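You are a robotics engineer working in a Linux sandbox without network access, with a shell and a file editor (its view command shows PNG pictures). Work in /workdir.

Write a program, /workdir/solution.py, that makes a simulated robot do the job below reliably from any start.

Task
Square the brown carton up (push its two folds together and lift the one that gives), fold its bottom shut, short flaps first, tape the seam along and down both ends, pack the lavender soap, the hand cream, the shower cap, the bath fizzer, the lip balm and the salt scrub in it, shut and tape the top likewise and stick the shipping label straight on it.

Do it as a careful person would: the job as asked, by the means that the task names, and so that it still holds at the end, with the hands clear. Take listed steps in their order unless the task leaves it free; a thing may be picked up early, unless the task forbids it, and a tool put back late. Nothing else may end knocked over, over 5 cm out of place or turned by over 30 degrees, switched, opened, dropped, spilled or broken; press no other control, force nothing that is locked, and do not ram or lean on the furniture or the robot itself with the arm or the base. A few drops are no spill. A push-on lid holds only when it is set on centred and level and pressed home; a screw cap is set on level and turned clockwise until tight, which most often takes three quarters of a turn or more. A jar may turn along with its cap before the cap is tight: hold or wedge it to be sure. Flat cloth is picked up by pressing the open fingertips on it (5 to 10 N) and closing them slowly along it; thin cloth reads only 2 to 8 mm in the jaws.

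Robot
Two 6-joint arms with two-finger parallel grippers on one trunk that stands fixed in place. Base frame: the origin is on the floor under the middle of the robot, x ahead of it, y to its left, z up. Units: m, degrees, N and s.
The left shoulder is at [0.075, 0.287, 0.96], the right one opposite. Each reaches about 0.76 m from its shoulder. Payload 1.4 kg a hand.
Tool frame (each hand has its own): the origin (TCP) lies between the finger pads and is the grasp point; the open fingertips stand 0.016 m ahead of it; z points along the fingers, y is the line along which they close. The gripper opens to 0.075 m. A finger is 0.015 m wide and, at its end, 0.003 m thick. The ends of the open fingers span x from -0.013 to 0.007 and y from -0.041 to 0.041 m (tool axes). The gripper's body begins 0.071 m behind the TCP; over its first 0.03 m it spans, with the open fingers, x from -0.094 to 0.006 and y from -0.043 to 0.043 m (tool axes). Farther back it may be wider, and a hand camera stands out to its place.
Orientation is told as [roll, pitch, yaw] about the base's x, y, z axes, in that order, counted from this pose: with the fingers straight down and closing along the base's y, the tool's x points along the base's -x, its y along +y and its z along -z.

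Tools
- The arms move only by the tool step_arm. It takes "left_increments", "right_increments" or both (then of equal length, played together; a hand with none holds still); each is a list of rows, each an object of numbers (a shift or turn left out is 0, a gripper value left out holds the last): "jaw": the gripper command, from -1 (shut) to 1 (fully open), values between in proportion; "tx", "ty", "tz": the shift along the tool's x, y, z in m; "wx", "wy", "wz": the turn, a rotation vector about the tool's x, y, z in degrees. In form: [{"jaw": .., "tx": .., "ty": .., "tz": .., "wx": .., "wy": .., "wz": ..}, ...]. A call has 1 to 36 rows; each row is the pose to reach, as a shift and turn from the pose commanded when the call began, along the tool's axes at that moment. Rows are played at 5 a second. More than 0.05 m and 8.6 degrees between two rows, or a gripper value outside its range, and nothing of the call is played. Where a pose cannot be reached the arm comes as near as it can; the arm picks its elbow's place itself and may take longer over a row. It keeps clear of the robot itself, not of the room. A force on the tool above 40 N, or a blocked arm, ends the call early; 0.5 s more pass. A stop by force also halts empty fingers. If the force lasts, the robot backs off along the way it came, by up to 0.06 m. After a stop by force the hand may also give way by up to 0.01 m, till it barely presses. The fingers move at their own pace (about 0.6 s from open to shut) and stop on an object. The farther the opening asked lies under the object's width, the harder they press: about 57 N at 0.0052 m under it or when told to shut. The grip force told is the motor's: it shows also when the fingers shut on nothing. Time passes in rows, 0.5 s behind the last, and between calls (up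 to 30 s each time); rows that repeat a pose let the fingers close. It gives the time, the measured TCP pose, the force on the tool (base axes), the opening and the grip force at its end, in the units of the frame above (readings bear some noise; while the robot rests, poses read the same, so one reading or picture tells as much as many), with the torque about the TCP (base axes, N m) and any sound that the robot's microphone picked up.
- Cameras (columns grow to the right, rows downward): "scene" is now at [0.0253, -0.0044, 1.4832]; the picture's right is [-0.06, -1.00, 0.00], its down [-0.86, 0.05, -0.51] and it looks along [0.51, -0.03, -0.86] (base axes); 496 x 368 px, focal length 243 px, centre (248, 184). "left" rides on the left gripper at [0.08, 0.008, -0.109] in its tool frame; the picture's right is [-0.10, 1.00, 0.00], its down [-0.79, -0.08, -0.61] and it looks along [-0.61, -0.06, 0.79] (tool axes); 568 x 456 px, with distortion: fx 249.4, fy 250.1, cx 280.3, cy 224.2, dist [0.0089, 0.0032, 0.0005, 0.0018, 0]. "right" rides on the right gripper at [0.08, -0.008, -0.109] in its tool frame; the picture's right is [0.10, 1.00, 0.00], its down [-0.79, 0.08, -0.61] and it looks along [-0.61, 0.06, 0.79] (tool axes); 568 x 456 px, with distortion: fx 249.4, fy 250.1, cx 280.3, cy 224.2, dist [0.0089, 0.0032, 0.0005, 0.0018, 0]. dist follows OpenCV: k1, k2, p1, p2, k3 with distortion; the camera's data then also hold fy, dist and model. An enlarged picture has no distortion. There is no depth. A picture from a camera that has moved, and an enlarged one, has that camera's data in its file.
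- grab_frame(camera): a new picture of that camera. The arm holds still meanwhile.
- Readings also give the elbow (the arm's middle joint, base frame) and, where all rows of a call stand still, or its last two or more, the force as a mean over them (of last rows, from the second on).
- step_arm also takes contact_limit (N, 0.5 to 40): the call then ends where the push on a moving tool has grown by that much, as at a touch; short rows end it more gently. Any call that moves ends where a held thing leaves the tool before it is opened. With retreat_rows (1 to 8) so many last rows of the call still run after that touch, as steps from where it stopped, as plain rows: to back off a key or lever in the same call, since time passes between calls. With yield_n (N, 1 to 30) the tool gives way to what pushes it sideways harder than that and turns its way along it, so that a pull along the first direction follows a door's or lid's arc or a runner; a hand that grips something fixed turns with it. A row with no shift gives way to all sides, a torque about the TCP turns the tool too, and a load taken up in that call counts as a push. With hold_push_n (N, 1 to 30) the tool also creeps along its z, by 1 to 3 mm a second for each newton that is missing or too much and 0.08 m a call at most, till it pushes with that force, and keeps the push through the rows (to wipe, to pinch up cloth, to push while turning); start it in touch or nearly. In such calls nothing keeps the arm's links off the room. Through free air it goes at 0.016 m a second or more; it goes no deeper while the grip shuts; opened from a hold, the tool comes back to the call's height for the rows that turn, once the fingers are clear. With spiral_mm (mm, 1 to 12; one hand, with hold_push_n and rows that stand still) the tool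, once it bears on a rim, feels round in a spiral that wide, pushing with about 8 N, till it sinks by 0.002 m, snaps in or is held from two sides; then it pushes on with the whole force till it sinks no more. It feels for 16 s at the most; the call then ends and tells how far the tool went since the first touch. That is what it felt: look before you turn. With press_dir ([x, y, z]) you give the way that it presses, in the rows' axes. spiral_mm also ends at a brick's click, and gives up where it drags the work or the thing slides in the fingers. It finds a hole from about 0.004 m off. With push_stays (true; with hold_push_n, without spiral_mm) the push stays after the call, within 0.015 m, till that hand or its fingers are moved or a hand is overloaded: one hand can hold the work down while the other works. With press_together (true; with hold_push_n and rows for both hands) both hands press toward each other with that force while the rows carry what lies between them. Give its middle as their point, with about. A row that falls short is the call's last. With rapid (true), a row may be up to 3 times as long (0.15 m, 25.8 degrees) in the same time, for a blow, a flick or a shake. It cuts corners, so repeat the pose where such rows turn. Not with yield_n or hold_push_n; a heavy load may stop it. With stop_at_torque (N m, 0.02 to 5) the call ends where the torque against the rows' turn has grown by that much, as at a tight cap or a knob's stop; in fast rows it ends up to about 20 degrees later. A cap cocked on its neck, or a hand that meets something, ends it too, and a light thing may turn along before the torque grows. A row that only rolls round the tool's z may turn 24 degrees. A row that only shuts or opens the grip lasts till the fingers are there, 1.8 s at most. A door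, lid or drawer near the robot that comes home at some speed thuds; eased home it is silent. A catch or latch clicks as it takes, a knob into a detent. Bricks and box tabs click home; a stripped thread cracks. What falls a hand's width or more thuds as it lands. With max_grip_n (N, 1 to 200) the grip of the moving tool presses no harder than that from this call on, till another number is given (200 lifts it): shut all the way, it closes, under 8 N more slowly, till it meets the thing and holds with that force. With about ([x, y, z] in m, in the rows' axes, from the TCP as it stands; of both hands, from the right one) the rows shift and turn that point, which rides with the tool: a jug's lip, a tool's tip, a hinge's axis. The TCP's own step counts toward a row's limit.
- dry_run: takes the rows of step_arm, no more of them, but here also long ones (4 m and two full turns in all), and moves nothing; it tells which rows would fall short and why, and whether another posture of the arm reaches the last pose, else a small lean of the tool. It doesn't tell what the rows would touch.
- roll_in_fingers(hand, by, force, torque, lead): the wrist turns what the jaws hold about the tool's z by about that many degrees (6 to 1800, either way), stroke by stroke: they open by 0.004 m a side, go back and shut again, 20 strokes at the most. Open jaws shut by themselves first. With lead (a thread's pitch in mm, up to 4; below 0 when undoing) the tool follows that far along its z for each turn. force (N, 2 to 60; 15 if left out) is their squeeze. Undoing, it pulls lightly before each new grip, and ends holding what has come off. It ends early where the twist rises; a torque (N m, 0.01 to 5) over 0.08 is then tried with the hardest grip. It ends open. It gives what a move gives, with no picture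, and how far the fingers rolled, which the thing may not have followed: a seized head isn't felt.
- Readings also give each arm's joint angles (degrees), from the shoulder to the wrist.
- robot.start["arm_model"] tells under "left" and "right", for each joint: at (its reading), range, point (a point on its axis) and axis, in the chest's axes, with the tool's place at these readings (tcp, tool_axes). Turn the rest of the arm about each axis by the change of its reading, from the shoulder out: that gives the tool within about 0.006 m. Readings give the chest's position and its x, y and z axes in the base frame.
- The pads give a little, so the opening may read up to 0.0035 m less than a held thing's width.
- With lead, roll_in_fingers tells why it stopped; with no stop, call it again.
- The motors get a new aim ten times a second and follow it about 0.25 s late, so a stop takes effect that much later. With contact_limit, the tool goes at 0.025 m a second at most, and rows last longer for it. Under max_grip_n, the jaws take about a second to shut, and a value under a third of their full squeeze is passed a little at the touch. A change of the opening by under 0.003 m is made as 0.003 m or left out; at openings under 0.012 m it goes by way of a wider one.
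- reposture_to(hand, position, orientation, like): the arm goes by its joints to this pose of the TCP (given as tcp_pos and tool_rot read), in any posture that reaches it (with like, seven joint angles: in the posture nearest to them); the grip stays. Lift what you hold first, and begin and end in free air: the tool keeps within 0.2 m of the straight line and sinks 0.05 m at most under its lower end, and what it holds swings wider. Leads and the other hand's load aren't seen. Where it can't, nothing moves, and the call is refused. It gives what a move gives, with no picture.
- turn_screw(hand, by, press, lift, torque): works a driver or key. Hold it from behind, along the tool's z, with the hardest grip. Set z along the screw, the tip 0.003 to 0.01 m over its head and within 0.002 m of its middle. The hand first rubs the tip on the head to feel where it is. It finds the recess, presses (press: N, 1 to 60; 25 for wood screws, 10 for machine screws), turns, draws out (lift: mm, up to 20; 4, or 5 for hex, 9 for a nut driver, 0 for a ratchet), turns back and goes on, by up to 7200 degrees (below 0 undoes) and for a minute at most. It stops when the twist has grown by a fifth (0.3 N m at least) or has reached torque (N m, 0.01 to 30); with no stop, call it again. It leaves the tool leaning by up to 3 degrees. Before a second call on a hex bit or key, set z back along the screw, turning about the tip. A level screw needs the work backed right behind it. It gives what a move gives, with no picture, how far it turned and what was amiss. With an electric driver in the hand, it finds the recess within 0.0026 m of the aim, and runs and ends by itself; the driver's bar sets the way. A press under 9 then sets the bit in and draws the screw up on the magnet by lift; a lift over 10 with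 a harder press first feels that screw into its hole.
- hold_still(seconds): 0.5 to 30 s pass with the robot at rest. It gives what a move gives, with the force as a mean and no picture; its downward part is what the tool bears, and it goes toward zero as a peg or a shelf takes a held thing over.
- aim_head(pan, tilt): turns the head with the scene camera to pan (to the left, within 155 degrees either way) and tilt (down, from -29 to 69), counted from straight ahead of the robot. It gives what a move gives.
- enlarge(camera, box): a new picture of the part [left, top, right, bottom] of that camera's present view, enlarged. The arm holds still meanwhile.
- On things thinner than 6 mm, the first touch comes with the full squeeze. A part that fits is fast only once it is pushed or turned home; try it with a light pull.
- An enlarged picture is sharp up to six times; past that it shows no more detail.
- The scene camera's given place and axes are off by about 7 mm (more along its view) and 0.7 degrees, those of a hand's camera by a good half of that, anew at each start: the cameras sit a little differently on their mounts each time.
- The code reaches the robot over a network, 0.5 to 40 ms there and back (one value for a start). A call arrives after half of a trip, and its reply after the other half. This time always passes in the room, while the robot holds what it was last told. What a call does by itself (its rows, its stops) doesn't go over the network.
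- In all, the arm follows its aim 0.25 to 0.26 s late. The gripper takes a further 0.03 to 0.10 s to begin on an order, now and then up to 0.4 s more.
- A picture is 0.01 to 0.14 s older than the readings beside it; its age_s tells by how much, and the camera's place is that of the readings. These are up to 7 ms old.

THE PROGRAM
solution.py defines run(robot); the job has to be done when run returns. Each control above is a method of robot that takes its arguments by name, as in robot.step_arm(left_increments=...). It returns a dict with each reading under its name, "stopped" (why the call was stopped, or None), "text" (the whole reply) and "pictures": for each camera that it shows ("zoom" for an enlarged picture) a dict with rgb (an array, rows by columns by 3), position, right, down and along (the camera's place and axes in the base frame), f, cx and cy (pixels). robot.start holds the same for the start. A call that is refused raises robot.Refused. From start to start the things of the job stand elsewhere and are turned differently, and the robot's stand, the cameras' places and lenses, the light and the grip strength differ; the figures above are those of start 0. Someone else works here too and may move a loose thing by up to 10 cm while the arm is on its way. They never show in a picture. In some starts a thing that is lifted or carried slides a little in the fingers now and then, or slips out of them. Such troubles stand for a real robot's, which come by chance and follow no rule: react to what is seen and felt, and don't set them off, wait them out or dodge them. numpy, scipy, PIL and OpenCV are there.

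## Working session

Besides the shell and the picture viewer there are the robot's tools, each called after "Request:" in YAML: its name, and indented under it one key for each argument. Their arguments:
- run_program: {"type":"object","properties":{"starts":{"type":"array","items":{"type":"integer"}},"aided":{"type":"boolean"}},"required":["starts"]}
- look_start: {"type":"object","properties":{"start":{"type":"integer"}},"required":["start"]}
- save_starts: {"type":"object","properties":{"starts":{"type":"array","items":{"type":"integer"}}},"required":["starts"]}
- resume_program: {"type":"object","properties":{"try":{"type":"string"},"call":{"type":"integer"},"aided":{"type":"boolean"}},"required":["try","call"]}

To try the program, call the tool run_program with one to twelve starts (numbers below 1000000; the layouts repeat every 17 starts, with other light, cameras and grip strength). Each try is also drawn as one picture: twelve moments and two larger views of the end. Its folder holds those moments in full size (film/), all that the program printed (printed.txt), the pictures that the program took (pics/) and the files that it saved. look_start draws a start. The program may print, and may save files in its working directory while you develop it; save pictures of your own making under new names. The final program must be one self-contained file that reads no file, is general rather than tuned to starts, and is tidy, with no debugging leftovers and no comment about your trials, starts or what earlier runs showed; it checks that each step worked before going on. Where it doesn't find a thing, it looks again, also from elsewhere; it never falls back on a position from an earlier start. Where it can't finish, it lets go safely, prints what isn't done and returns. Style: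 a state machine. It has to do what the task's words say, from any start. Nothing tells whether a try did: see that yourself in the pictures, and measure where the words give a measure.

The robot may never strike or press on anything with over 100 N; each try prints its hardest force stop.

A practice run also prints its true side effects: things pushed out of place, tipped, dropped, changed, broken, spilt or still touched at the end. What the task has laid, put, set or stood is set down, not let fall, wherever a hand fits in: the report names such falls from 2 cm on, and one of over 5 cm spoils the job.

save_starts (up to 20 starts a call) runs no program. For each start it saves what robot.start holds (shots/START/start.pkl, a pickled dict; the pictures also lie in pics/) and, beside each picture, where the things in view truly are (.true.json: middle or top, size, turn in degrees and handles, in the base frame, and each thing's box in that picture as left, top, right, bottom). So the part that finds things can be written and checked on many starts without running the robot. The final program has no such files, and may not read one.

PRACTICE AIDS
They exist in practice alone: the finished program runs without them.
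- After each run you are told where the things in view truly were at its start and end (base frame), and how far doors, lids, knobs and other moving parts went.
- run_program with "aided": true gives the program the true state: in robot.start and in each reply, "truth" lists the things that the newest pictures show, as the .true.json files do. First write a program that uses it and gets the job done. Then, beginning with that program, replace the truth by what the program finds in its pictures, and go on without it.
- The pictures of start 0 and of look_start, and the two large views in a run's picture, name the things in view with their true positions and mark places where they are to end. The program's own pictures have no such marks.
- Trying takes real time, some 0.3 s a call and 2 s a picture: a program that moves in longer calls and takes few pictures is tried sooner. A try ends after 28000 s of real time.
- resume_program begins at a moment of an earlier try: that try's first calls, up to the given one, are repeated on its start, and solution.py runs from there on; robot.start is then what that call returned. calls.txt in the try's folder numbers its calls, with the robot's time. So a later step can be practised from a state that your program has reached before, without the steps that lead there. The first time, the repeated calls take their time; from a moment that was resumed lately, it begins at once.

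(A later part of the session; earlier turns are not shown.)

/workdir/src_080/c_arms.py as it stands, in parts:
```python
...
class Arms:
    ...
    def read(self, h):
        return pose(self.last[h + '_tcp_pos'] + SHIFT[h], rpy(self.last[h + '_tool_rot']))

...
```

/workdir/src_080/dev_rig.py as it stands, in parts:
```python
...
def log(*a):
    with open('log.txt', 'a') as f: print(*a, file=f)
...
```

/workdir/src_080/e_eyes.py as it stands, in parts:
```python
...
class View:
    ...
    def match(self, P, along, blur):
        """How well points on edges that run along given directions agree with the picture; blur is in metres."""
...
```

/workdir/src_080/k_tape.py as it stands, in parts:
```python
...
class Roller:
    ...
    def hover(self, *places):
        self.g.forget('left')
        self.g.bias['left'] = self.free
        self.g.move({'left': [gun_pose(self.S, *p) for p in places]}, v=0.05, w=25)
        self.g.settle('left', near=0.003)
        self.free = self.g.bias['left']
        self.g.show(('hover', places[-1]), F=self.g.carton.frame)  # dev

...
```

```bash
cd /workdir; cat > /tmp/tl.py <<'E'
import re,sys,glob
for d in sorted(glob.glob('/workdir/runs/079*')+glob.glob('/workdir/runs/08*')):
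    L=open(d+'/log.txt').read().split('\n'); out=None; h=''
    for l in L:
        if l.startswith('== '):
            if out: print(d[-11:],' '.join(out)); 
            out=[] if l.startswith('== tape') else None
        if out is None: continue
        if 'heard:' in l: h=('R' if 'rip' in l else '')+('S' if 'snap' in l else ''); continue
        m=re.match(r"\[\d+\] (\(?'?hover.*?\)\)|\[.*?\]) l \[ *(-?\d+) +(-?\d+) +(-?\d+)\] e\[.*?\] \d+d F\[ *(-?\d+) +(-?\d+) +(-?\d+)\]",l)
        if m:
            x,y,z,fx,fy,fz=map(int,m.groups()[1:]); hov='hover' in m.group(1)
            if hov: out.append(f'| {x},{z}{h}:')
            elif abs(x)>118: out.append(f'{x},{z}/{fx}{h}')
            else: out.append(f'{-fz}{h}')
            h=''
E
python3 /tmp/tl.py
```

```text
079_start12 | -143,134: -125,136/4R -127,135/7 -128,136/4 -127,151/5R -127,159/7R -124,175/2 | -92,190: 4R 4 9 7R 10R 7 9R 10R 11R 10R 9R 9R 11R 4 | 129,164: 128,158/-7R 129,162/0 119,170/-6 0R 1 -1 -2 1 0S | 160,228:
/079_start3 | -144,134: -124,134/4R -126,134/7 -127,134/3 -127,149/5R -127,160/8R -124,175/2 | -93,193: 6R 5 5 7R 10R 9 7R 10R 10R 10 10R 8R 12R 3 | 130,166: 130,162/-8R 130,163/0 125,170/-2 124,158/-7R 124,151/-5 124,147/-7 124,146/-10 124,148/-9S | 165,230:
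/079_start3 | -144,63: -126,63/5R -128,63/6 -128,63/4 -128,78/4R -129,87/7R -125,105/2 | -95,121: 6R 7 4 7R 7R 9 12R 9R 11R 10R 8R 11R 10R 3 | 127,92: 128,88/-8R 129,88/-2 130,92/-7 128,83/-1R 129,76/-8 130,72/-5 130,74/-11 128,75/-8S | 171,155:
/079_start4 | -143,133: -126,137/4R -127,138/7 -128,137/5 -127,151/5R -127,161/6 -125,176/2R | -91,196: 7R 5 7 11 8 8 11 9 9S 9 9R 9 10R 4R | 130,161: 130,161/-6R 132,168/-5 132,171/-6 131,161/-4 132,152/-8 132,151/-6 131,148/-10 130,152/-10S | 173,236:
/079_start4 | -144,124: -129,127/4 -130,126/6 -131,126/4 -130,126/8 1R -3R -3 -3 -2R | -65,193: 4R 8 7 8 9R 7 11R 8R 9R 11R 10R 9R 123,194/4R 137,191/2 | 154,165: 152,160/-9 152,161/-4 153,164/-7R 153,156/-4R 153,147/-10 152,135/-8R 152,135/-3 152,138/-12 150,139/-7S | 192,231:
/079_start4 | -143,60: -128,62/4R -129,62/5 -129,63/6 -128,78/6R -128,87/6R -127,101/2 | -93,120: 7R 4 5 8R 9R 10 9R 9R 8R 11R 11R 10R 9R 4 | 128,94: 128,91/-7R 129,92/0 130,93/-6 129,83/-3R 129,79/-10 128,77/-3 129,73/-12 127,74/-9S | 172,158:
/079_start7 | -144,136: -126,135/4R -127,135/7 -128,136/5 -127,149/5R -128,162/6 -125,174/3R | -93,197: 8R 7 6 12R 6R 9 11R 9R 10R 9R 10R 9R 9R 3R | 129,162: 129,166/-10R 130,169/-1 125,171/-2 124,161/-12 124,154/-4 124,153/-8R 123,148/-4 124,152/-9 124,152/-6 124,153/-12S | 163,235:
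/079_start7 | -142,60: -124,60/4 -126,62/6R -126,62/7 -125,76/6R -125,86/7 -123,102/2R | -91,119: 5R 4 5 7R 11R 9R 9 9R 9R 9R 10R 9R 10R 3 | 132,89: 133,89/-10R 134,92/-1 135,93/-8 134,86/-4R 134,76/-4 135,76/-13 134,76/-10 132,74/-7S | 173,160:
080_start12 | -145,61: -126,64/5R -128,65/6 -128,65/4 -127,81/6R -127,87/6R -122,109/3 | -94,119: 1R 8 5 7R 9R 12 8R 8R 10R 7R 11R 8R 9R 2 | 129,89: 128,86/-5R 129,88/-7 129,88/-4 129,80/-2R 129,75/-9 129,71/-8 129,73/-10 128,73/-8S | 170,154:
081_start21 | -143,136: -123,137/4R -124,137/5 -125,137/5 -125,152/5R -125,161/7 -122,175/2 | -91,193: 5R 5 6 8R 8R 8 10R 10R 8R 10R 9R 10R 11R 1R | 131,164: 130,161/0R 131,165/-8 132,165/-3 130,157/0R 122,152/-7 121,149/-12 120,153/-8 119,156/-7 119,157/-8 120,157/-10 119,158/-9 | 173,231: | 132,270S:
081_start21 | -144,62: -128,62/4R -130,63/5 -129,64/6 -128,78/5R -128,87/7R -126,103/3 | -94,120: 3R 8 4 5R 11R 9 9R 10R 10R 9R 8R 9R 9R 4 | 128,92: 126,88/-8R 127,92/-5 128,94/-6 127,83/-2R 127,76/-10 127,73/-2 126,74/-12 124,75/-9S | 167,155:
081_start30 | -143,134: -124,133/4R -126,134/6 -126,134/5 -126,149/5R -125,159/5 -122,174/2R | -91,194: 7R 5 6 10 8R 9 10R 9R 9R 10R 11R 8R 10R 4 | 129,166: 130,163/-9R 130,166/-2 131,168/-7 131,158/-6R 130,150/-7 130,149/-3 119,152/-12 1 -2 1 0S | 170,232:
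081_start30 | -144,61: -126,64/4R -128,63/5 -128,62/5 -127,77/6R -127,88/5R -124,105/2 | -94,120: 6R 5 4 8R 10R 6R 10 8R 10R 10R 10R 9R 9R 3 | 129,91: 128,89/-9R 128,92/-7 129,93/-2 129,83/-3R 129,77/-8 129,75/-6 129,74/-12 127,73/-10S | 168,155:
081_start31 | -144,136: -126,135/5R -128,134/6 -128,134/4 -127,149/7R -127,159/5 -125,175/3R | -93,193: 2R 7 6 7R 9R 6 10R 10R 9R 9R 10R 9R 10R 3 | 128,165: 126,162/-10R 126,163/-5 126,169/-2 126,159/-8R 126,147/-4 127,147/-3 0 0 0 1R -2R | 166,231S:
081_start33 | -144,134: -123,135/4 -125,135/5 -126,135/7 -126,136/7 -2 0
081_start33 | -143,126: -124,125/4 -126,125/5 -127,124/5 -127,124/8 0 0
```

```bash
cd /workdir; ls; wc -l src/*.py; cat src/h_bench.py
```

```text
__pycache__
dev
last.sh
mont.py
pics
runs
shots
solution.py
src
src_075
src_076
src_079
src_080
src_ctx10
start0
   211 src/a_geo.py
   183 src/b_plan.py
   208 src/c_arms.py
    26 src/d_carton.py
   100 src/dev_rig.py
   243 src/e_eyes.py
   134 src/f_fit.py
    76 src/fake.py
    50 src/g_shapes.py
   318 src/h_bench.py
   200 src/i_square.py
   214 src/j_flaps.py
   134 src/k_gun.py
   175 src/k_tape.py
    76 src/l_flip.py
    59 src/lib.py
   108 src/m_pack.py
    95 src/n_label.py
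   206 src/o_job.py
     4 src/x1.py
    15 src/x2.py
     3 src/x3.py
    38 src/x4.py
    14 src/x5.py
  2890 total
# --------------------------------------------------- the things on the table

class Thing:
    """Something on the table: its shape, its measures x as last seen or as expected, and other guesses at the two.

    While it is lost, it is sought in a range (a middle and a reach, each of x, y and heading) with at least so many looks."""
    spread, sure, lost, looks = (), 0.7, True, 1

    def __init__(self, name, shapes, x, reach):
        self.name, self.shapes, self.shape, self.x, self.range, self.before = name, shapes, shapes[0], V(*x), (V(*x), reach), []

    @property
    def frame(self):
        return self.shape.frames(self.x[None])[0, 0]

    def blocks(self):
        return self.shape.blocks(self.x)

    def guesses(self):
        return [(self.shape, self.x)] + self.before

    def search(self, views, reach, others, tries):
        return self.shape.search(views, self.x, reach, self.spread, others, tries)

    def fall(self, point):
        """Notes that it has fallen from a point, and may lie on any side."""
        self.x, self.lost = np.r_[point[:2], self.x[2:]], True
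        self.range, self.before = (self.x.copy(), (0.2, 0.2, 180)), [(shape, self.x) for shape in self.shapes if shape is not self.shape]


class Gun(Thing):
    def blocks(self):
        return super().blocks() + [block(self.frame, (-0.165, -0.012, -GUN_HALF), (0.012, 0.045, GUN_HALF))]

    def search(self, views, reach, others, tries):
        """Where it may point any way, its roll is sought first."""
        if reach[2] < 180:
            return super().search(views, reach, others, tries)
        x = TAPE_ROLL.search(views, self.x, (*reach[:2], 0), (), others, 2 * tries)
        return self.shape.search(views, x, (0.013, 0.013, 180), (), others, tries)


class Carton(Thing):
    sure = 0.55

    def __init__(self):
        super().__init__('carton', CARTON, (0.4, 0.15, 0, 2, *[0] * 8), (0.18, 0.22, 38))
        self.taped = set()      # the ways in which it stands with tape on top

    way = property(lambda self: CARTON.index(self.shape))
    frame = property(lambda self: flat(*self.x[:3]))
    angle = property(lambda self: self.x[3])
    flaps = property(lambda self: self.x[4:8])
    rim = property(lambda self: RIM if self.way == UPRIGHT else WALL + FLAP)

    @property
    def spread(self):
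        if self.way == LYING:
            return (1, *[1] * 8) if self.angle < 8 else (6, *[3] * 8)
        if self.way in self.taped:
            return (2 * (self.way == STANDING), *[0] * 4, *[2 * (self.way == STANDING)] * 4)
        return {STANDING: (4, *[7] * 4, *[2] * 4), SIDEWAYS: (0, *[0] * 4, *[3] * 4), UPRIGHT: (0, *[7] * 4, *[0] * 4)}[self.way]

    def expect(self, way=None, frame=None, angle=None, flaps=None):
        """Notes what a step should have made of the carton; what it was till then stays a guess."""
        self.before, self.x = self.guesses(), self.x.copy()
        if way is not None:
            if way == UPRIGHT and self.way != UPRIGHT:
                self.x[3:] = SHUT_BELOW
            self.shape = CARTON[way]
        if frame is not None:
            self.x[:3] = spot_of(frame)
        if angle is not None:
            self.x[3] = angle
        for which, deg in (flaps or {}).items():
            self.x[4 + which] = deg

    def search(self, views, reach, others, tries):
        """The walls first; then each upper flap is tried at all angles."""
        x = super().search(views, reach, others, tries)
        if self.way in {STANDING, UPRIGHT} - self.taped:
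            for k in (4 + RIGHT, 4 + LEFT, 4 + NEAR, 4 + FAR):
                rows = np.tile(x, (36, 1))
                rows[1:, k] = np.arange(-9, 96, 3)
                x = max(rows, key=lambda y: self.shape.rate(views, y, others)[0] - min(abs(y[k] - self.x[k]) / 8, 4))
            x = self.shape.refine(views, x, np.r_[0.002, 0.002, 1, V(*self.spread) / 4], others, 0.002)
        return x

    def squared(self, wall):
        """Its frame once it has been pushed square while one long wall is held."""
        return self.frame @ pose(HALF[1] * (1 if wall == LEFT else -1) * V(cos(self.angle), sin(self.angle) - 1, 0))


class Good(Thing):
    """One of the things to pack. Each of its lies is its size along x, y, z and the number of ways in which it then fits a grip across y.

    A slot is x, y, z in the carton, where it is held ahead of its middle by a tool with a pitch. It bears a squeeze (N)."""

    def __init__(self, name, paint, size, ways, squeeze, ahead, pitch, *slots):
        self.squeeze, self.ahead, self.pitch, self.slots = squeeze, ahead, pitch, V(*slots)
        self.handy = {pitch + more: (more / 35) ** 2 for more in range(-16, 33, 8)}     # pitches to take it with, and their costs
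        self.awkward = {other: 0.9 - other / 200 for other in range(-36, pitch - 16, 6)}
        self.fallen, self.laid, (long, wide, high) = False, False, size
        self.lies = [(V(*size), ways), (V(long, high, wide), 2), (V(wide, high, long), 2)][:2 + (wide < long < 0.08)]
        solids = [Solid(-s / 2, s / 2, step=0.004) for s, _ in self.lies]
        if ways > 4:
            solids = [Solid(-V(*size) / 2, V(*size) / 2, True, 0.004, pose(R=spin(0, deg))) for deg in (0, 90)]
        shapes = [Shape([solid], long / 2 + 0.005, paint, partial(propped, TRAY_FLOOR + s[2] / 2)) for solid, (s, _) in zip(solids, self.lies)]
        super().__init__(name, shapes, (0.4, -0.3, 0, 0, 0, 0), (0.22, 0.22, 180))

    size = property(lambda self: self.lies[self.shapes.index(self.shape)][0])
    ways = property(lambda self: self.lies[self.shapes.index(self.shape)][1])
    spread = property(lambda self: self.fallen * V(0.007, 9, 9 * (self.ways > 2 or self.lies[0][1] <= 4)))
    looks = property(lambda self: 1 + self.fallen)
    pitches = property(lambda self: self.handy if self.laid else self.handy | self.awkward)
    corners = property(lambda self: np.array([[x, y, z] for x in (-1, 1) for y in (-1, 1) for z in (-1, 1)]) * self.size / 2)

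    def search(self, views, reach, others, tries):
        return super().search(views, (*reach[:2], min(reach[2], 180 / self.ways * (self.ways <= 4))), others, tries)

    def fall(self, point):
        self.x[3:], self.fallen, self.laid = 0, True, False
        super().fall(point)

    def lay(self, x):
        """Notes that it is to lie level at x, where a handy grip has room."""
        self.x, self.fallen, self.laid = np.r_[x, 0, 0, 0], False, True


# The camera has room in the carton only while the fingers are in its far half; at the near end it stays outside, over the flap.
GOODS = [('lavender soap', (270, 0.17), (0.075, 0.048, 0.028), 2, 32, 0.022, 10, (-0.004, -0.028, 0)),
         ('hand cream', (345, 0.15), (0.1, 0.032, 0.03), 2, 21, 0.008, 18, (0.025, 0.034, 0)),
         ('shower cap', (220, 0.22), (0.06, 0.045, 0.026), 2, 21, -0.012, 38, (0.072, -0.028, 0)),
         ('bath fizzer', (18, 0.6), (0.042, 0.042, 0.036), 4, 32, 0, -5, (-0.075, -0.03, 0)),
         ('lip balm', (118, 0.12), (0.04, 0.04, 0.02), 24, 32, 0, 5, (0.008, -0.026, 0.028), (0.008, 0.03, 0.03)),
         ('salt scrub', (177, 0.2), (0.048, 0.048, 0.036), 24, 32, 0, -5, (-0.068, 0.028, 0))]


class Bench(Arms):
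    """The arms and eyes with what these have found. The list of things leaves out what is held or packed."""

    def __init__(self, robot):
        super().__init__(robot)
        self.eyes, self.things, self.edge = Eyes(self), [], None
        self.heap = 0.036       # how high the things in the carton may reach
        self.carton, self.goods = Carton(), [Good(*good) for good in GOODS]
        self.gun = Gun('tape gun', [GUN, GUN_OVER], (0.45, 0.5, 0), (0.2, 0.25, 35))
        self.feeder = Thing('label feeder', [FEEDER], (0.57, 0.3, 0), (0.2, 0.25, 35))
        self.tray = Thing('tray', [TRAY], (0.43, -0.3, 0), (0.18, 0.18, 90))
        self.leaflet = Thing('leaflet', [LEAFLET], (0.76, 0.05, 0), (0.18, 0.2, 20))

    def boxes(self, *but):
        return [b for thing in self.things if thing not in but for b in thing.blocks()]

    def inside_table(self, P):
        """How far points lie within the part of the table that is known to be there."""
        return np.min([P[..., 0] - self.edge[0], self.edge[1] - P[..., 1], P[..., 1] - self.edge[2]], 0)

    def survey(self):
        """Finds all that has not been found yet."""
        for thing in (self.gun, self.feeder, self.carton, self.tray, self.leaflet, *sorted(self.goods, key=lambda good: -good.size.prod())):
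            if thing not in self.things:
                if thing in self.goods:
                    thing.range[0][:2] = self.tray.x[:2]
                self.find(thing)
        view, across = self.eyes.head(V(0.3, 0, TABLE), 1), np.linspace(-0.3, 0.4, 60)
        nearest, rightmost, _ = np.min([thing.shape.points(thing.x[None])[0][0].min(0) for thing in self.things], 0)
        xs = np.arange(0.15, max(nearest, 0.15) + 0.01, 0.002)
        lines = np.stack(np.broadcast_arrays(xs[:, None], across, TABLE), -1)
        seen = view.match(lines, Y, 0.005).mean(1) > 0.5
        self.edge = V(xs[seen].max() if seen.any() else nearest, self.gun.x[1] + 0.075, rightmost)
        log('   edge', self.edge, nearest)  # dev

    def close_up(self, thing, margin=0.035):
        return self.eyes.head(thing.shape.middle(thing.x), thing.shape.size + margin)

    def fit(self, thing, views, reach, tries=1, earlier=()):
        """Sets a thing's measures by the best of its guesses; gives their agreement with the views, or None if too little shows."""
        others = [(t.shape, t.x) for t in self.things if t not in (thing, self.tray, self.leaflet) and not t.lost]
        kept, fits = thing.guesses()[0], [(*shape.rate(views, x, others), shape, x) for shape, x in earlier]
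        for thing.shape, thing.x in thing.guesses():
            x = thing.search(views, reach, others, tries)
            fits.append((*thing.shape.rate(views, x, others), thing.shape, x))
        _, mean, count, *best = max(fits, key=lambda fit: fit[0])
        self.report(thing, fits, views)  # dev
        if count < 0.1 * thing.shape.count + 10:
            thing.shape, thing.x = kept
            return None
        thing.shape, thing.x = best if mean > 0.6 * thing.sure else kept
        return mean

    def look(self, thing, hand=None, hidden=False):
        """Measures a thing anew, with the head or a hand's camera: near where it should be, and if need be farther off."""
        views = [self.eyes.hand(hand) if hand else self.close_up(thing)]
        guess, mean = (thing.shape, thing.x), self.fit(thing, views, (0.013, 0.013, 6))
        if mean is None and hidden:
            return
        if mean is None or mean < thing.sure:
            near, (thing.shape, thing.x) = (thing.shape, thing.x), guess
            views.append(self.close_up(thing, 0.12))
            if (self.fit(thing, views, (0.11, 0.11, 90 if thing in self.goods else 25), 4, [near]) or 0) < 0.6 * thing.sure:
                raise Trouble(f'the {thing.name} is not seen where it should be')
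        thing.before = []

    def confirm(self, thing, hand=None, slack=0.008):
        """Looks whether a thing is still where the arm has gone for it; gives the little that it is off."""
        before = thing.frame
        self.look(thing, hand, hidden=hand is None)
        if np.any(gap(before, thing.frame) > (slack, 700 * slack)):
            raise Trouble(f'the {thing.name} has moved')
        return thing.frame @ inv(before)

    def still_there(self, thing):
        """Like confirm, where the arms hide so much that the earlier measures are the better ones."""
        x = thing.x
        self.confirm(thing, slack=0.015)
        thing.x = x

    def find(self, thing):
        """Seeks a thing all over its range, first with the head, then with the hands' cameras from elsewhere."""
        (x, reach), views, guesses = thing.range, [], thing.guesses()
        middle, near = V(*x[:2], TABLE), 'left' if x[1] > -0.1 else 'right'
        for k, h in enumerate((None, near, near, OTHER[near])):
            if h:
                bearing = heading(middle - SHOULDER[h]) if k == 1 else -90 * SIDE[h]
                views.append(self.look_from(h, middle, V(cos(bearing), sin(bearing), -2)))
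                self.travel(h, PARK[h], ON_TABLE)
            else:
                views.append(self.eyes.head(middle, reach[0] + thing.shape.size))
            (thing.shape, thing.x), *thing.before = [(shape, np.r_[x[:3], y[3:]]) for shape, y in guesses]
            self.fit(thing, views[::-1], reach, 8)
            thing.before = []
            if (self.fit(thing, views[1:] + [self.close_up(thing)], (0.025, 0.025, 8), 3) or 0) > thing.sure - 0.1 - 0.05 * min(k, 2) and len(views) >= thing.looks:
                self.things += [thing] * (thing not in self.things)
                thing.lost = False
                return
        (thing.shape, thing.x), *thing.before = guesses
        raise Trouble(f'the {thing.name} is not to be found')

    def look_from(self, h, point, sight, distance=0.36):
        """A picture of a point from a hand's camera that looks at it, over the fingers, as nearly along the sight as it can."""
        spot = at(self.eyes.mount[h], distance * V(0, -sin(18), cos(18)))
        options = [[pose(point - R @ spot, R)] for R in POSTURES]
        cost = 2 - 2 * POSTURES @ unit(spot - self.eyes.mount[h][:3, 3]) @ unit(sight)
        best = choose(self, h, options, [ON_TABLE + self.carton.blocks()], other=self.body(OTHER[h]), cost=cost, hand=hand_balls(self.width(h)))
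        self.travel(h, options[best][0], ON_TABLE)
        return self.eyes.hand(h)

    def take(self, h, thing, load, home):
        """Notes that a hand holds a thing, and with which pose of the tool it can be set down."""
        self.things = [other for other in self.things if other is not thing]
        self.load[h], load.thing, load.width, load.home = load, thing, self.width(h), home

    def lose(self, h):
        thing, point = self.load[h].thing, at(self.tcp(h), self.load[h].middle)
        super().lose(h)
        if thing:
            thing.fall(point)
            self.things.append(thing)

    def in_carton(self, good):
        """Whether a good is seen in the carton, or has fallen at its opening and is nowhere to be seen round it."""
        return np.all(np.abs(at(inv(self.carton.frame), good.frame[:3, 3])[:2]) < HALF + 0.03 * good.lost)

    def stow(self, good, height):
        """Notes that a good is in the carton and may reach to a height over its floor."""
        self.things = [thing for thing in self.things if thing is not good]
        self.goods.remove(good)
        self.heap = np.clip(height, self.heap, 0.08)

    def put_back(self, h):
        """Sets down what a hand holds."""
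        T, thing = self.load[h].home, self.load[h].thing
        self.travel(h, shifted(T, 0.06 * Z))
        self.follow({h: [shifted(T, up * Z) for up in (0.022, 0.008)]}, v=0.05)
        self.load[h], self.bias[h] = EMPTY, np.zeros(6)
        self.move({h: T}, v=0.03, rest=1)
        self.things.append(thing)
        self.grip(h, self.width(h) + 0.025)
        self.move({h: shifted(T, 0.07 * Z)}, v=0.08)

    def let_go(self, h):
        """Frees a hand: it sets down what it holds, opens and backs off."""
        if self.load[h].mass and self.load[h].home is None:
            self.touch(h, -0.2 * Z, 6, 0.007)
            self.lose(h)
        self.relax(h)
        if self.load[h] is EMPTY and self.last[h + '_finger_force'] > 3 and self.width(h) > 0.0015:
            self.grip(h, self.width(h) + 0.015)
        P, r = self.body(h)
        if clearance(P[None], r, self.boxes())[0] < 0.03:
            self.back_off(h)
        if self.load[h].thing:
            self.put_back(h)

    def back_off(self, h):
        """Draws a hand back and up, the way that is most open."""
        T, hand = self.aim[h], np.r_[hand_balls(self.width(h)), self.load[h].balls]
        ways = [unit(up * Z - T[:3, 2] + 0.7 * side) for up in (0, 0.7, 2, 6) for side in (0 * X, -X, X, -Y, Y)]
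        options = [[shifted(T, d * way) for d in (0.02, 0.06)] for way in ways]
        self.move({h: options[choose(self, h, options, [self.carton.blocks()], other=self.body(OTHER[h]), hand=hand)]}, v=0.06)

    def park(self, h):
        self.travel(h, PARK[h])

    def review(self, thing):
        if not thing.lost:
            with suppress(Trouble):
                return self.look(thing)
            if thing in self.goods:
                thing.fall(thing.x)
        self.find(thing)

    def stand_back(self, *hands):
        for h in hands:
            self.travel(h, ASIDE[h])
```

```bash
cd /workdir; sed -n 284,470p runs/081_start31/log.txt | cut -c1-220
```

```text
      [459] see carton: 385 25 38 90 -6 2 1 0 r0.70 n430 (238) (28) | true 381 24 38 90 -6 1 0 0
== pack call 459 t 622 cpu 99
   choose pick right 50 room 31 clear 10 apart 60
lavender soap (0.0, 0, 10)
      [461] see lavender soap: 476 -326 44 0 0 0 r0.93 n91 | true 478 -328 44
[464] grip r [22  2 -9] e[-1  2 -2] 1d F[0 0 0] w48
   squeeze 28.8
      [466] see carton: 385 25 38 90 -6 2 2 0 r0.71 n434 | true 381 24 38 90 -6 1 nan 0
   choose way_in right 7 room 15 clear 2 apart 60
   way (5, 0.04) [17. 17. 15. 15. 19.]
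      [468] see carton: 384 26 38 90 -5 2 -1 42 r0.71 n305 | true 381 24 38 90 -6 1 0 0
[476] over r [ 19 -29  61] e[0 0 0] 0d F[-5 -1  1] w48
[483] down r [ 21 -28  25] e[2 1 5] 0d F[ 1 -1 -1] w48
      [484] snap 381 24 38 90 nan nan nan 0
   above slot 6
== pack call 487 t 656 cpu 103
   choose pick right 58 room 57 clear 11 apart 60
hand cream (0.0, 0, 18)
      [489] see hand cream: 433 -252 38 0 0 0 r0.88 n96 | true 433 -254 38
   call 491 | stopped in row 2 (right hand): CONTACT
TROUBLE pack stopped in row 2 (right hand): the force on the tool changed by as much as was asked; the commanded pose now lies on the row's line, as far along as the tool got
[491]  l [300 328 984] e[ 0 -2  0] 1d F[0 0 0] w34 | r [ 442 -245  782] e[0 0 0] 0d F[ 0  2 -7] w55
   choose back_off right 0 room 55 clear 28 apart 60
      [496] see label feeder: 634 349 -5 r0.80 n203 | true 636 352 -4
      [497] see carton: 381 39 38 90 12 87 -2 47 r0.05 n310 | true 369 -51 38 90 nan nan nan nan
      [498] see carton: 396 -59 39 90 85 4 -11 29 r0.26 n822 (-131) (86) | true 369 -51 38 90 nan nan nan nan
      [499] see carton: 398 -57 38 90 86 4 -13 29 r0.28 n410 | true 369 -51 38 90 nan nan nan nan
      [500] see carton: 450 162 -4 90 -6 12 -1 42 r0.05 n347 | true 369 -51 38 90 nan nan nan nan
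   choose look_from left 810 room 32 clear 20 apart 60
      [503] see carton: 409 -79 43 90 12 91 -8 46 r0.36 n508 | true 369 -51 38 90 nan 1 nan nan
      [504] see carton: 414 -84 42 90 13 94 -9 51 r0.35 n520 | true 369 -51 38 90 nan nan nan nan
   choose look_from left 137 room 28 clear 60 apart 60
      [507] see carton: 381 -73 39 90 0 3 3 30 r0.28 n571 | true 369 -51 38 90 -6 1 nan nan
      [508] see carton: 375 93 13 90 -24 76 -1 88 r0.10 n660 | true 369 -51 38 90 nan nan nan nan
   choose look_from right 1460 room 34 clear 29 apart 60
      [511] see carton: 379 -71 39 90 -0 4 3 28 r0.25 n744 | true 346 -21 38 90 -6 1 nan -3
      [512] see carton: 363 133 4 90 92 89 1 57 r0.14 n795 | true 333 -3 37 90 nan nan nan nan
TROUBLE recover review the carton is not to be found
      [513] see carton: 403 40 28 90 92 -12 94 42 r0.24 n365 | true 333 -3 37 90 nan nan nan nan
      [514] see carton: 337 -2 37 90 -6 1 0 -1 r0.68 n826 (-69) (434) | true 333 -3 37 90 nan nan nan nan
      [515] see tray: 458 -229 41 r0.81 n127 
      [516] see leaflet: 816 57 13 r0.83 n240 
      [517] see hand cream: 433 -253 38 0 0 0 r0.93 n124 | true 433 -254 38
      [518] see salt scrub: 553 -255 0 0 0 0 r0.82 n67 | true 555 -257 41
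      [519] see shower cap: 364 -206 42 0 0 0 r0.86 n96 | true 364 -206 42
      [520] see bath fizzer: 443 -143 -46 0 0 0 r0.49 n78 | true 454 -157 37
      [521] see bath fizzer: 454 -156 -52 0 0 0 r0.93 n176 (53) (137) | true 454 -157 37
      [522] see lip balm: 510 -185 0 0 0 0 r0.65 n53 | true 511 -187 41
      [523] see lip balm: 506 -185 0 0 0 0 r0.68 n102 (53) (54) | true 511 -187 41
      [524] see tape gun: 524 501 -58 r0.83 n277 
== pack call 524 t 729 cpu 158
   choose pick right 58 room 57 clear 11 apart 60
hand cream (0.0, 0, 18)
      [526] see hand cream: 432 -253 37 0 0 0 r0.81 n96 | true 433 -254 38
[529] grip r [11 -1 -7] e[ 1 -1 -1] 0d F[ 0  0 -2] w31
   squeeze 13.8
      [531] see carton: 337 -2 37 90 -6 1 -0 -1 r0.64 n437 | true 333 -3 37 90 nan nan -1 -1
   choose way_in right 5 room 30 clear -0 apart 60
   way (5, 0) [30. 35. 38. 42. 44.]
      [533] see carton: 337 -2 37 90 -5 1 0 1 r0.66 n318 | true 333 -3 37 90 -6 0 -1 -1
[542] over r [35 35 62] e[-1  0  1] 0d F[-3 -1  0] w31
[549] down r [36 35 22] e[0 0 3] 0d F[ 2  1 -2] w31
      [550] snap 333 -3 37 90 nan 0 nan nan
   above slot 4
== pack call 553 t 787 cpu 162
   choose pick right 69 room 29 clear 9 apart 60
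shower cap (0.0, 0, 30)
      [555] see shower cap: 378 -208 41 0 0 0 r0.97 n79 | true 392 -216 40
   call 557 | stopped in row 3 (right hand): CONTACT
TROUBLE pack stopped in row 3 (right hand): the force on the tool changed by as much as was asked; the commanded pose now lies on the row's line, as far along as the tool got
[557]  l [100 618 983] e[ 0 -2 -1] 1d F[0 1 2] w34 | r [ 377 -212  770] e[0 0 0] 0d F[0 0 0] w67
   choose back_off right 11 room 33 clear 20 apart 60
      [562] see label feeder: 634 349 -4 r0.81 n203 | true 636 352 -4
      [563] see carton: 337 -2 37 90 -6 1 -0 -1 r0.64 n438 | true 333 -3 37 90 nan nan nan nan
      [564] see tray: 465 -228 41 r0.81 n126 
      [565] see leaflet: 816 57 13 r0.82 n240 
      [566] see salt scrub: 559 -254 0 0 0 0 r0.82 n67 | true 562 -256 41
      [567] see shower cap: 395 -192 60 0 0 0 r0.24 n85 | true 433 -225 40
      [568] see shower cap: 433 -224 41 0 0 0 r0.93 n194 (-22) (152) | true 433 -225 40
      [569] see bath fizzer: 460 -155 -52 0 0 0 r0.94 n88 | true 460 -156 38
      [570] see lip balm: 518 -185 0 0 0 0 r0.63 n54 | true 518 -185 41
      [571] see lip balm: 516 -185 0 0 0 0 r0.64 n106 (51) (52) | true 518 -185 41
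      [572] see tape gun: 524 501 -58 r0.83 n277 
== pack call 572 t 800 cpu 169
   choose pick right 69 room 46 clear 9 apart 60
shower cap (0.0, 0, 30)
      [574] see shower cap: 433 -223 40 0 0 0 r0.91 n80 | true 433 -225 40
[577] grip r [-7 -1 -5] e[ 1 -1  0] 0d F[0 0 1] w44
   squeeze 14.3
      [579] see carton: 337 -2 37 90 -6 1 -0 -1 r0.63 n439 | true 333 -3 37 90 nan nan -1 -1
   choose way_in right 1 room 41 clear 1 apart 60
   way (0, 0) [41. 48. 55. 59. 60.]
      [581] see carton: 337 -2 37 90 -5 1 -0 -1 r0.64 n345 | true 333 -3 37 90 -6 0 -1 -1
[586] over r [ 65 -29  64] e[0 0 0] 1d F[ 1 -1 -2] w44
[593] down r [ 66 -29  23] e[1 0 0] 0d F[ 1  0 -2] w44
      [594] snap 333 -3 37 90 -6 nan nan -1
   above slot 1
== pack call 597 t 838 cpu 173
   choose pick right 42 room 26 clear 16 apart 60
bath fizzer (0.0, 0, -5)
      [599] see bath fizzer: 459 -155 -52 0 0 0 r0.90 n72 | true 460 -156 38
[602] grip r [-1  0 -5] e[ 0  0 -1] 0d F[1 0 0] w41
   squeeze 28.2
      [604] see carton: 337 -3 37 90 -6 1 -0 -1 r0.62 n438 | true 333 -3 37 90 nan nan nan -1
   choose way_in right 16 room 26 clear 9 apart 60
   way (20, -0.02) [26. 27. 27. 31. 42.]
      [606] see carton: 336 -2 37 90 -6 1 -1 -0 r0.68 n271 | true 333 -3 37 90 -6 0 -1 -1
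[611] over r [-75 -30  67] e[1 1 0] 0d F[-1  0  1] w41
[616] down r [-81 -30  41] e[-5  0  5] 1d F[ 0 -2 -7] w41
      [617] snap 333 -3 37 90 nan nan -3 -1
   above slot 16
== pack call 620 t 870 cpu 176
   choose pick right 806 room 19 clear 6 apart 60
lip balm (105.0, 0, 5)
      [622] see lip balm: 516 -184 0 0 0 0 r0.73 n55 | true 518 -185 41
[625] grip r [ 1  1 -8] e[1 1 0] 0d F[-1 -1 -2] w39
   squeeze 29.2
      [627] see carton: 337 -2 37 90 -6 1 -1 -1 r0.63 n435 | true 333 -3 37 90 -6 nan nan -1
   choose way_in right 9 room 24 clear 8 apart 60
   way (10, 0) [24. 26. 26. 27. 31.]
      [629] see carton: 337 -2 37 90 -5 1 -1 94 r0.66 n315 | true 333 -3 37 90 -6 0 -1 -1
[638] over r [ 10 -26  71] e[2 1 0] 0d F[2 0 0] w39
[646] down r [ 10 -27  40] e[1 0 6] 0d F[ 2  0 -7] w39
      [647] snap 333 -3 37 90 nan nan nan -1
   above slot -1
== pack call 650 t 905 cpu 181
   choose pick right 1571 room 16 clear 15 apart 60
salt scrub (255.0, 0, -13)
      [652] see salt scrub: 578 -270 0 0 0 0 r0.06 n54 | true 562 -256 41
      [653] see salt scrub: 561 -256 0 0 0 0 r0.22 n116 (2) (8) | true 562 -256 41
TROUBLE pack the salt scrub is not seen where it should be
[653]  l [101 618 983] e[ 1 -2 -1] 1d F[0 0 0] w34 | r [ 560 -250  821] e[0 2 3] 2d F[ 3 -2  0] w70
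      [656] see label feeder: 634 349 -4 r0.81 n203 | true 636 352 -4
      [657] see carton: 329 -8 27 90 4 -24 -20 15 r0.12 n432 | true 613 -88 -37 90 nan nan nan nan
      [658] see carton: 460 -73 53 90 13 19 -6 119 r0.24 n734 (-110) (68) | true 613 -88 -37 90 nan nan nan nan
      [659] see carton: 288 380 -8 90 5 -2 -9 85 r0.20 n271 | true 613 -88 -37 90 nan nan nan nan
      [660] see carton: 454 165 -3 90 -6 23 -0 93 r0.05 n319 | true 613 -88 -37 90 nan nan nan nan
   choose look_from left 810 room 32 clear 20 apart 60
      [663] see carton: 303 -76 -13 90 6 27 -8 93 r0.14 n369 | true 613 -88 -37 90 nan 0 -1 nan
      [664] see carton: 360 166 -0 90 33 91 -0 90 r0.21 n579 | true 613 -88 -37 90 nan nan nan nan
   choose look_from left 137 room 28 clear 37 apart 60
      [667] see carton: 295 -73 -12 90 1 29 -11 94 r0.15 n401 | true 613 -88 -37 90 nan 0 -1 nan
      [668] see carton: 369 151 9 90 -15 74 -1 91 r0.08 n788 | true 613 -88 -37 90 nan nan nan nan
   choose look_from right 1460 room 34 clear 27 apart 60
      [671] see carton: 516 -73 23 90 -10 -2 -2 84 r0.11 n788 | true 582 6 -42 90 nan 0 -2 1
      [672] see carton: 369 153 8 90 -17 94 93 90 r0.08 n928 | true 582 14 -25 90 nan nan nan nan
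TROUBLE recover review the carton is not to be found
      [673] see carton: 325 -13 25 90 20 -18 87 94 r0.12 n336 | true 582 14 -25 90 nan nan nan nan
      [674] see carton: 335 -95 47 90 14 68 -2 79 r0.30 n702 (-116) (107) | true 582 14 -25 90 nan nan nan nan
      [675] see carton: 582 12 -25 90 -7 -1 1 -0 r0.70 n385 | true 582 14 -25 90 nan nan nan nan
      [676] see carton: 584 12 -25 90 -4 1 -0 -1 r0.64 n419 | true 582 14 -25 90 nan nan nan nan
      [677] see tray: 462 -230 41 r0.80 n165 
      [678] see leaflet: 815 57 13 r0.85 n205 
      [679] see salt scrub: 558 -256 0 0 0 0 r0.81 n67 | true 561 -257 41
      [680] see tape gun: 524 501 -58 r0.82 n277 
== pack call 680 t 971 cpu 231
   choose pick right 1571 room 16 clear 15 apart 60
salt scrub (255.0, 0, -13)
      [682] see salt scrub: 559 -256 0 0 0 0 r0.80 n62 | true 561 -257 41
[686] grip r [ 2  2 -6] e[ 2  0 -2] 1d F[4 0 0] w46
   squeeze 27.5
      [688] see carton: 583 12 -25 90 -5 1 -0 -1 r0.65 n419 | true 582 14 -25 90 -6 nan nan -1
   choose way_in right 3 room -24 clear -17 apart 60
   way (0, 0.04) [-24. -22. -21. -19. -19.]
TROUBLE pack a pose is out of reach of the right arm
[688]  l [100 619 983] e[ 0 -1 -1] 1d F[0 0 1] w34 | r [ 563 -254  813] e[ 3  0 -5] 1d F[0 0 1] w46
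      [697] see label feeder: 634 349 -4 r0.80 n203 | true 636 352 -4
      [698] see carton: 583 12 -25 90 -4 1 -0 -1 r0.63 n419 | true 582 14 -25 90 nan nan nan nan
      [699] see tray: 465 -228 41 r0.81 n165 
      [700] see leaflet: 815 57 13 r0.86 n204 
      [701] see tape gun: 524 501 -58 r0.83 n277 
      [702] see salt scrub: 558 -259 0 0 0 0 r0.84 n67 | true 560 -261 41
== pack call 702 t 1020 cpu 236
   choose pick right 1571 room 16 clear 15 apart 60
salt scrub (255.0, 0, -13)
      [704] see salt scrub: 560 -259 0 0 0 0 r0.81 n62 | true 560 -261 41
[707] grip r [ 2  3 -4] e[ 2  1 -1] 1d F[-4  0 -1] w46
   squeeze 27.4
      [709] see carton: 584 12 -25 90 -4 1 -1 -1 r0.65 n419 | true 582 14 -25 90 -6 nan nan -1
   choose way_in right 3 room -25 clear -18 apart 60
   way (0, 0.04) [-25. -22. -21. -19. -20.]
TROUBLE pack a pose is out of reach of the right arm
[709]  l [100 619 983] e[ 0 -1 -1] 1d F[0 0 1] w34 | r [ 561 -256  813] e[ 0  1 -5] 1d F[0 0 2] w46
      [718] see label feeder: 634 349 -4 r0.82 n203 | true 636 352 -4
      [719] see carton: 584 12 -25 90 -4 1 -1 -1 r0.63 n419 | true 582 14 -25 90 nan nan nan nan
      [720] see tray: 465 -228 41 r0.78 n165 
      [721] see leaflet: 815 57 13 r0.86 n205 
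```

```bash
cd /workdir; ls runs/081_start31 runs/081_start31/film; sed -n 483,497p runs/081_start31/calls.txt | cut -c1-260; echo ...; sed -n 645,660p runs/081_start31/calls.txt | cut -c1-260; cat src/m_pack.py
```

```text
runs/081_start31:
cal.pkl
calls.txt
film
film.png
fits.pkl
log.txt
pics
printed.txt
slips.pkl
solution.py
states.pkl

runs/081_start31/film:
00_0s.png
01_37s.png
02_79s.png
03_117s.png
04_164s.png
05_236s.png
06_375s.png
07_517s.png
08_671s.png
09_790s.png
10_929s.png
11_1049s.png
483 650.8 s step_arm
484 650.8 s enlarge
485 652.1 s step_arm
486 654.8 s step_arm
487 656.0 s step_arm
488 658.4 s step_arm
489 658.4 s grab_frame
490 659.9 s step_arm
491 661.1 s step_arm
492 662.9 s step_arm
493 666.2 s step_arm
494 667.0 s reposture_to
495 669.7 s step_arm
496 669.7 s enlarge
497 670.1 s enlarge
...
645 898.1 s step_arm
646 898.9 s step_arm
647 898.9 s enlarge
648 901.1 s step_arm
649 903.8 s step_arm
650 904.7 s step_arm
651 909.6 s step_arm
652 909.6 s grab_frame
653 910.2 s enlarge
654 914.8 s step_arm
655 915.5 s step_arm
656 915.5 s enlarge
657 915.9 s enlarge
658 917.0 s enlarge
659 919.9 s enlarge
660 922.2 s enlarge
# ----------------------------------------------------------------- packing

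PAD = V(0, 0, 0.008)


def packing_place(g):
    """Where the right hand can best reach into the upright carton."""
    near, O = V(0.37, 0, 30), pose()
    body = Solid((-0.115, -0.08, 0), (0.115, 0.08, 0.075), step=0.025).points
    tools = [('right', [tip([0.02, -0.028, z], leaning(-10, pitch))], hand_balls(0)) for z, pitch in ((0.06, 5), (0.06, 5), (0.15, 12))]
    tools += [('left', [tip([0.11, 0.02, RIM + FLAP + 0.02], leaning(-30))], hand_balls(0))]

    def cost(rows):
        return crowding(g, g.carton, flat(*rows.T), body, tools, 0.025, 0.03) + (((rows - near) / (0.2, 0.2, 50)) ** 2).sum(1)

    return flat(*cheapest(cost, near, (0.035, 0.035, 10))[0])


def way_in(g, P, good, slot, low):
    """Tool poses from over the upright carton to a low height above the pose P inside it."""
    S = g.carton.frame
    walls = [block(S @ flat(0, 0, 90 * k, 0), (HALF[k % 2], -0.09 - 0.03 * (k % 2), 0), (HALF[k % 2] + 0.02, 0.09 + 0.03 * (k % 2), RIM + FLAP)) for k in range(4)]
    ups, shares = np.linspace(RIM + FLAP + 0.012 - slot[2], low + 0.012, 4), (1, 0.6, 0.2, 0)
    keys = [(more, back) for more in range(0, 41, 5) for back in (-0.02, 0, 0.02, 0.04)]
    options = [[shifted(about(P, P[:3, 3], S[:3, 1], -more * s), S[:3, :3] @ V(-back * s, -slot[1] / 2, up)) for up, s in zip(ups, shares)]
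               for more, back in keys]
    hand = np.r_[hand_balls(good.size[1]), g.load['right'].balls]
    best = choose(g, 'right', options, [walls], hand=hand, cost=V(*[more / 200 + abs(back) for more, back in keys]))
    log('   way', keys[best], ik('right', np.array(options[best] + [P]))[1].round())  # dev
    return options[best] + [shifted(P, low * Z)]


def good_grasp(good, way, lean, pitch):
    """The tool on a good, in its frame. With an awkward pitch it takes the far end."""
    end, depth = good.size[0] / 2 - 0.012, np.clip(good.size[2] - 0.015, 0.01, 0.014)
    ahead = min(good.ahead, end) if pitch in good.handy else end
    return pose(spin(2, way) @ V(ahead, 0, good.size[2] / 2 - depth), spin(2, way) @ leaning(lean, pitch)) @ pose(-PAD)


def pick(g, good):
    """The right hand takes a good; gives the pitch with which it holds it."""
    def path(way, lean, pitch):
        T = good.frame @ good_grasp(good, way, lean, pitch)
        rise = Z if pitch in good.handy and abs(lean) < 20 else unit(Z - T[:3, 2])
        return [shifted(T, up * rise) for up in (0.06, 0.028, 0)]

    keys = [(360 * k / good.ways, lean, pitch) for k in range(good.ways) for lean in range(-32, 33, 8) for pitch in good.pitches]
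    options, opening = [path(*key) for key in keys], min(0.075, good.size[1] + 0.022)
    cost = V(*[min((lean / 25) ** 2, abs(lean) / 30) + good.pitches[pitch] for _, lean, pitch in keys])
    best = choose(g, 'right', options, hand=np.r_[hand_balls(opening, 1), hand_balls(good.size[1], 1)], cost=cost, but=good, most=2000)
    log(good.name, keys[best])  # dev
    g.travel('right', options[best][0], width=opening)
    g.confirm(good, 'right', 0.02)
    (above, near, T), pitch = path(*keys[best]), keys[best][2]
    g.follow({'right': near}, v=0.08)
    g.follow({'right': T}, v=0.06, contact_limit=18)
    g.settle('right', near=0.002)
    g.grip('right', 0, rows=7, force=good.squeeze)
    g.show('grip', ['right'], F=good.frame); log('   squeeze', g.last.get('right_finger_force'))  # dev
    if abs(g.width('right') - good.size[1]) > 0.008:
        raise Trouble(f'the {good.name} is not between the fingers')
    g.take('right', good, Load(np.c_[at(inv(good_grasp(good, 0, 0, pitch)), good.corners), np.full(8, 0.005)], 0.06), T)
    g.move({'right': above}, v=0.08)
    return pitch


def set_aside(g, good, pitch):
    """Sets a good that could only be taken awkwardly down on the table, where the hand has room for a better grip."""
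    near, middle = V(0.42, -0.25, 0), pose(good.size[2] / 2 * Z)
    tools = [('right', [middle @ good_grasp(good, 0, 0, p)], hand_balls(0.07, skip=2)) for p in (pitch, good.pitch)]

    def cost(rows):
        return crowding(g, good, flat(*rows.T), at(middle, good.corners), tools, 0.025) + (((rows - near) / (0.2, 0.2, 90)) ** 2).sum(1)

    good.lay(cheapest(cost, near, (0.06, 0.06, 25))[0])
    log('   aside', brief(good.x), cost(good.x[None, :3]))  # dev
    g.load['right'].home = flat(*good.x[:3]) @ tools[0][1][0]
    g.put_back('right')


def pack(g, good):
    """The right hand takes a good and sets it down in the carton; its last slot serves where something stands high in there."""
    pitch = pick(g, good)
    if pitch not in good.handy:
        return set_aside(g, good, pitch)
    held, slot = inv(good_grasp(good, 0, 0, pitch)), good.slots[-1 if g.heap > 0.06 else 0]
    g.look(g.carton)
    S, R = g.carton.frame, leaning(10 * np.sign(slot[1]), good.pitch)
    spot = slot - R @ held[:3, 3]
    spot[2] = slot[2] + FLOOR - (at(held, good.corners) @ R.T)[:, 2].min()
    P, low = S @ pose(spot, R), max(0.028, g.heap + 0.006 - slot[2])
    way = way_in(g, P, good, slot, low)
    g.travel('right', way[0])
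    g.confirm(g.carton)
    g.follow({'right': way[:-1]}, v=0.1)
    g.follow({'right': way[-1]}, v=0.06)
    g.settle('right')
    g.show('over', ['right'], F=S)  # dev
    if not g.touch('right', (0.016 - low) * Z, 9, 0.007):
        g.touch('right', -(0.015 + slot[2]) * Z, 4, 0.005)
    g.show('down', ['right'], F=S); g.snap(at(S, Z * .1)); log('   above slot', mm(g.tcp('right')[2, 3] - P[2, 3]))  # dev
    g.load['right'] = EMPTY
    g.stow(good, g.tcp('right')[2, 3] - P[2, 3] + slot[2] + good.size[2])
    g.grip('right', good.size[1] + 0.007)
    g.move({'right': [shifted(g.aim['right'], 0.025 * Z)] + way[-1 - (low > 0.05):0:-1]}, v=0.08)
    g.move({'right': way[0]})
```

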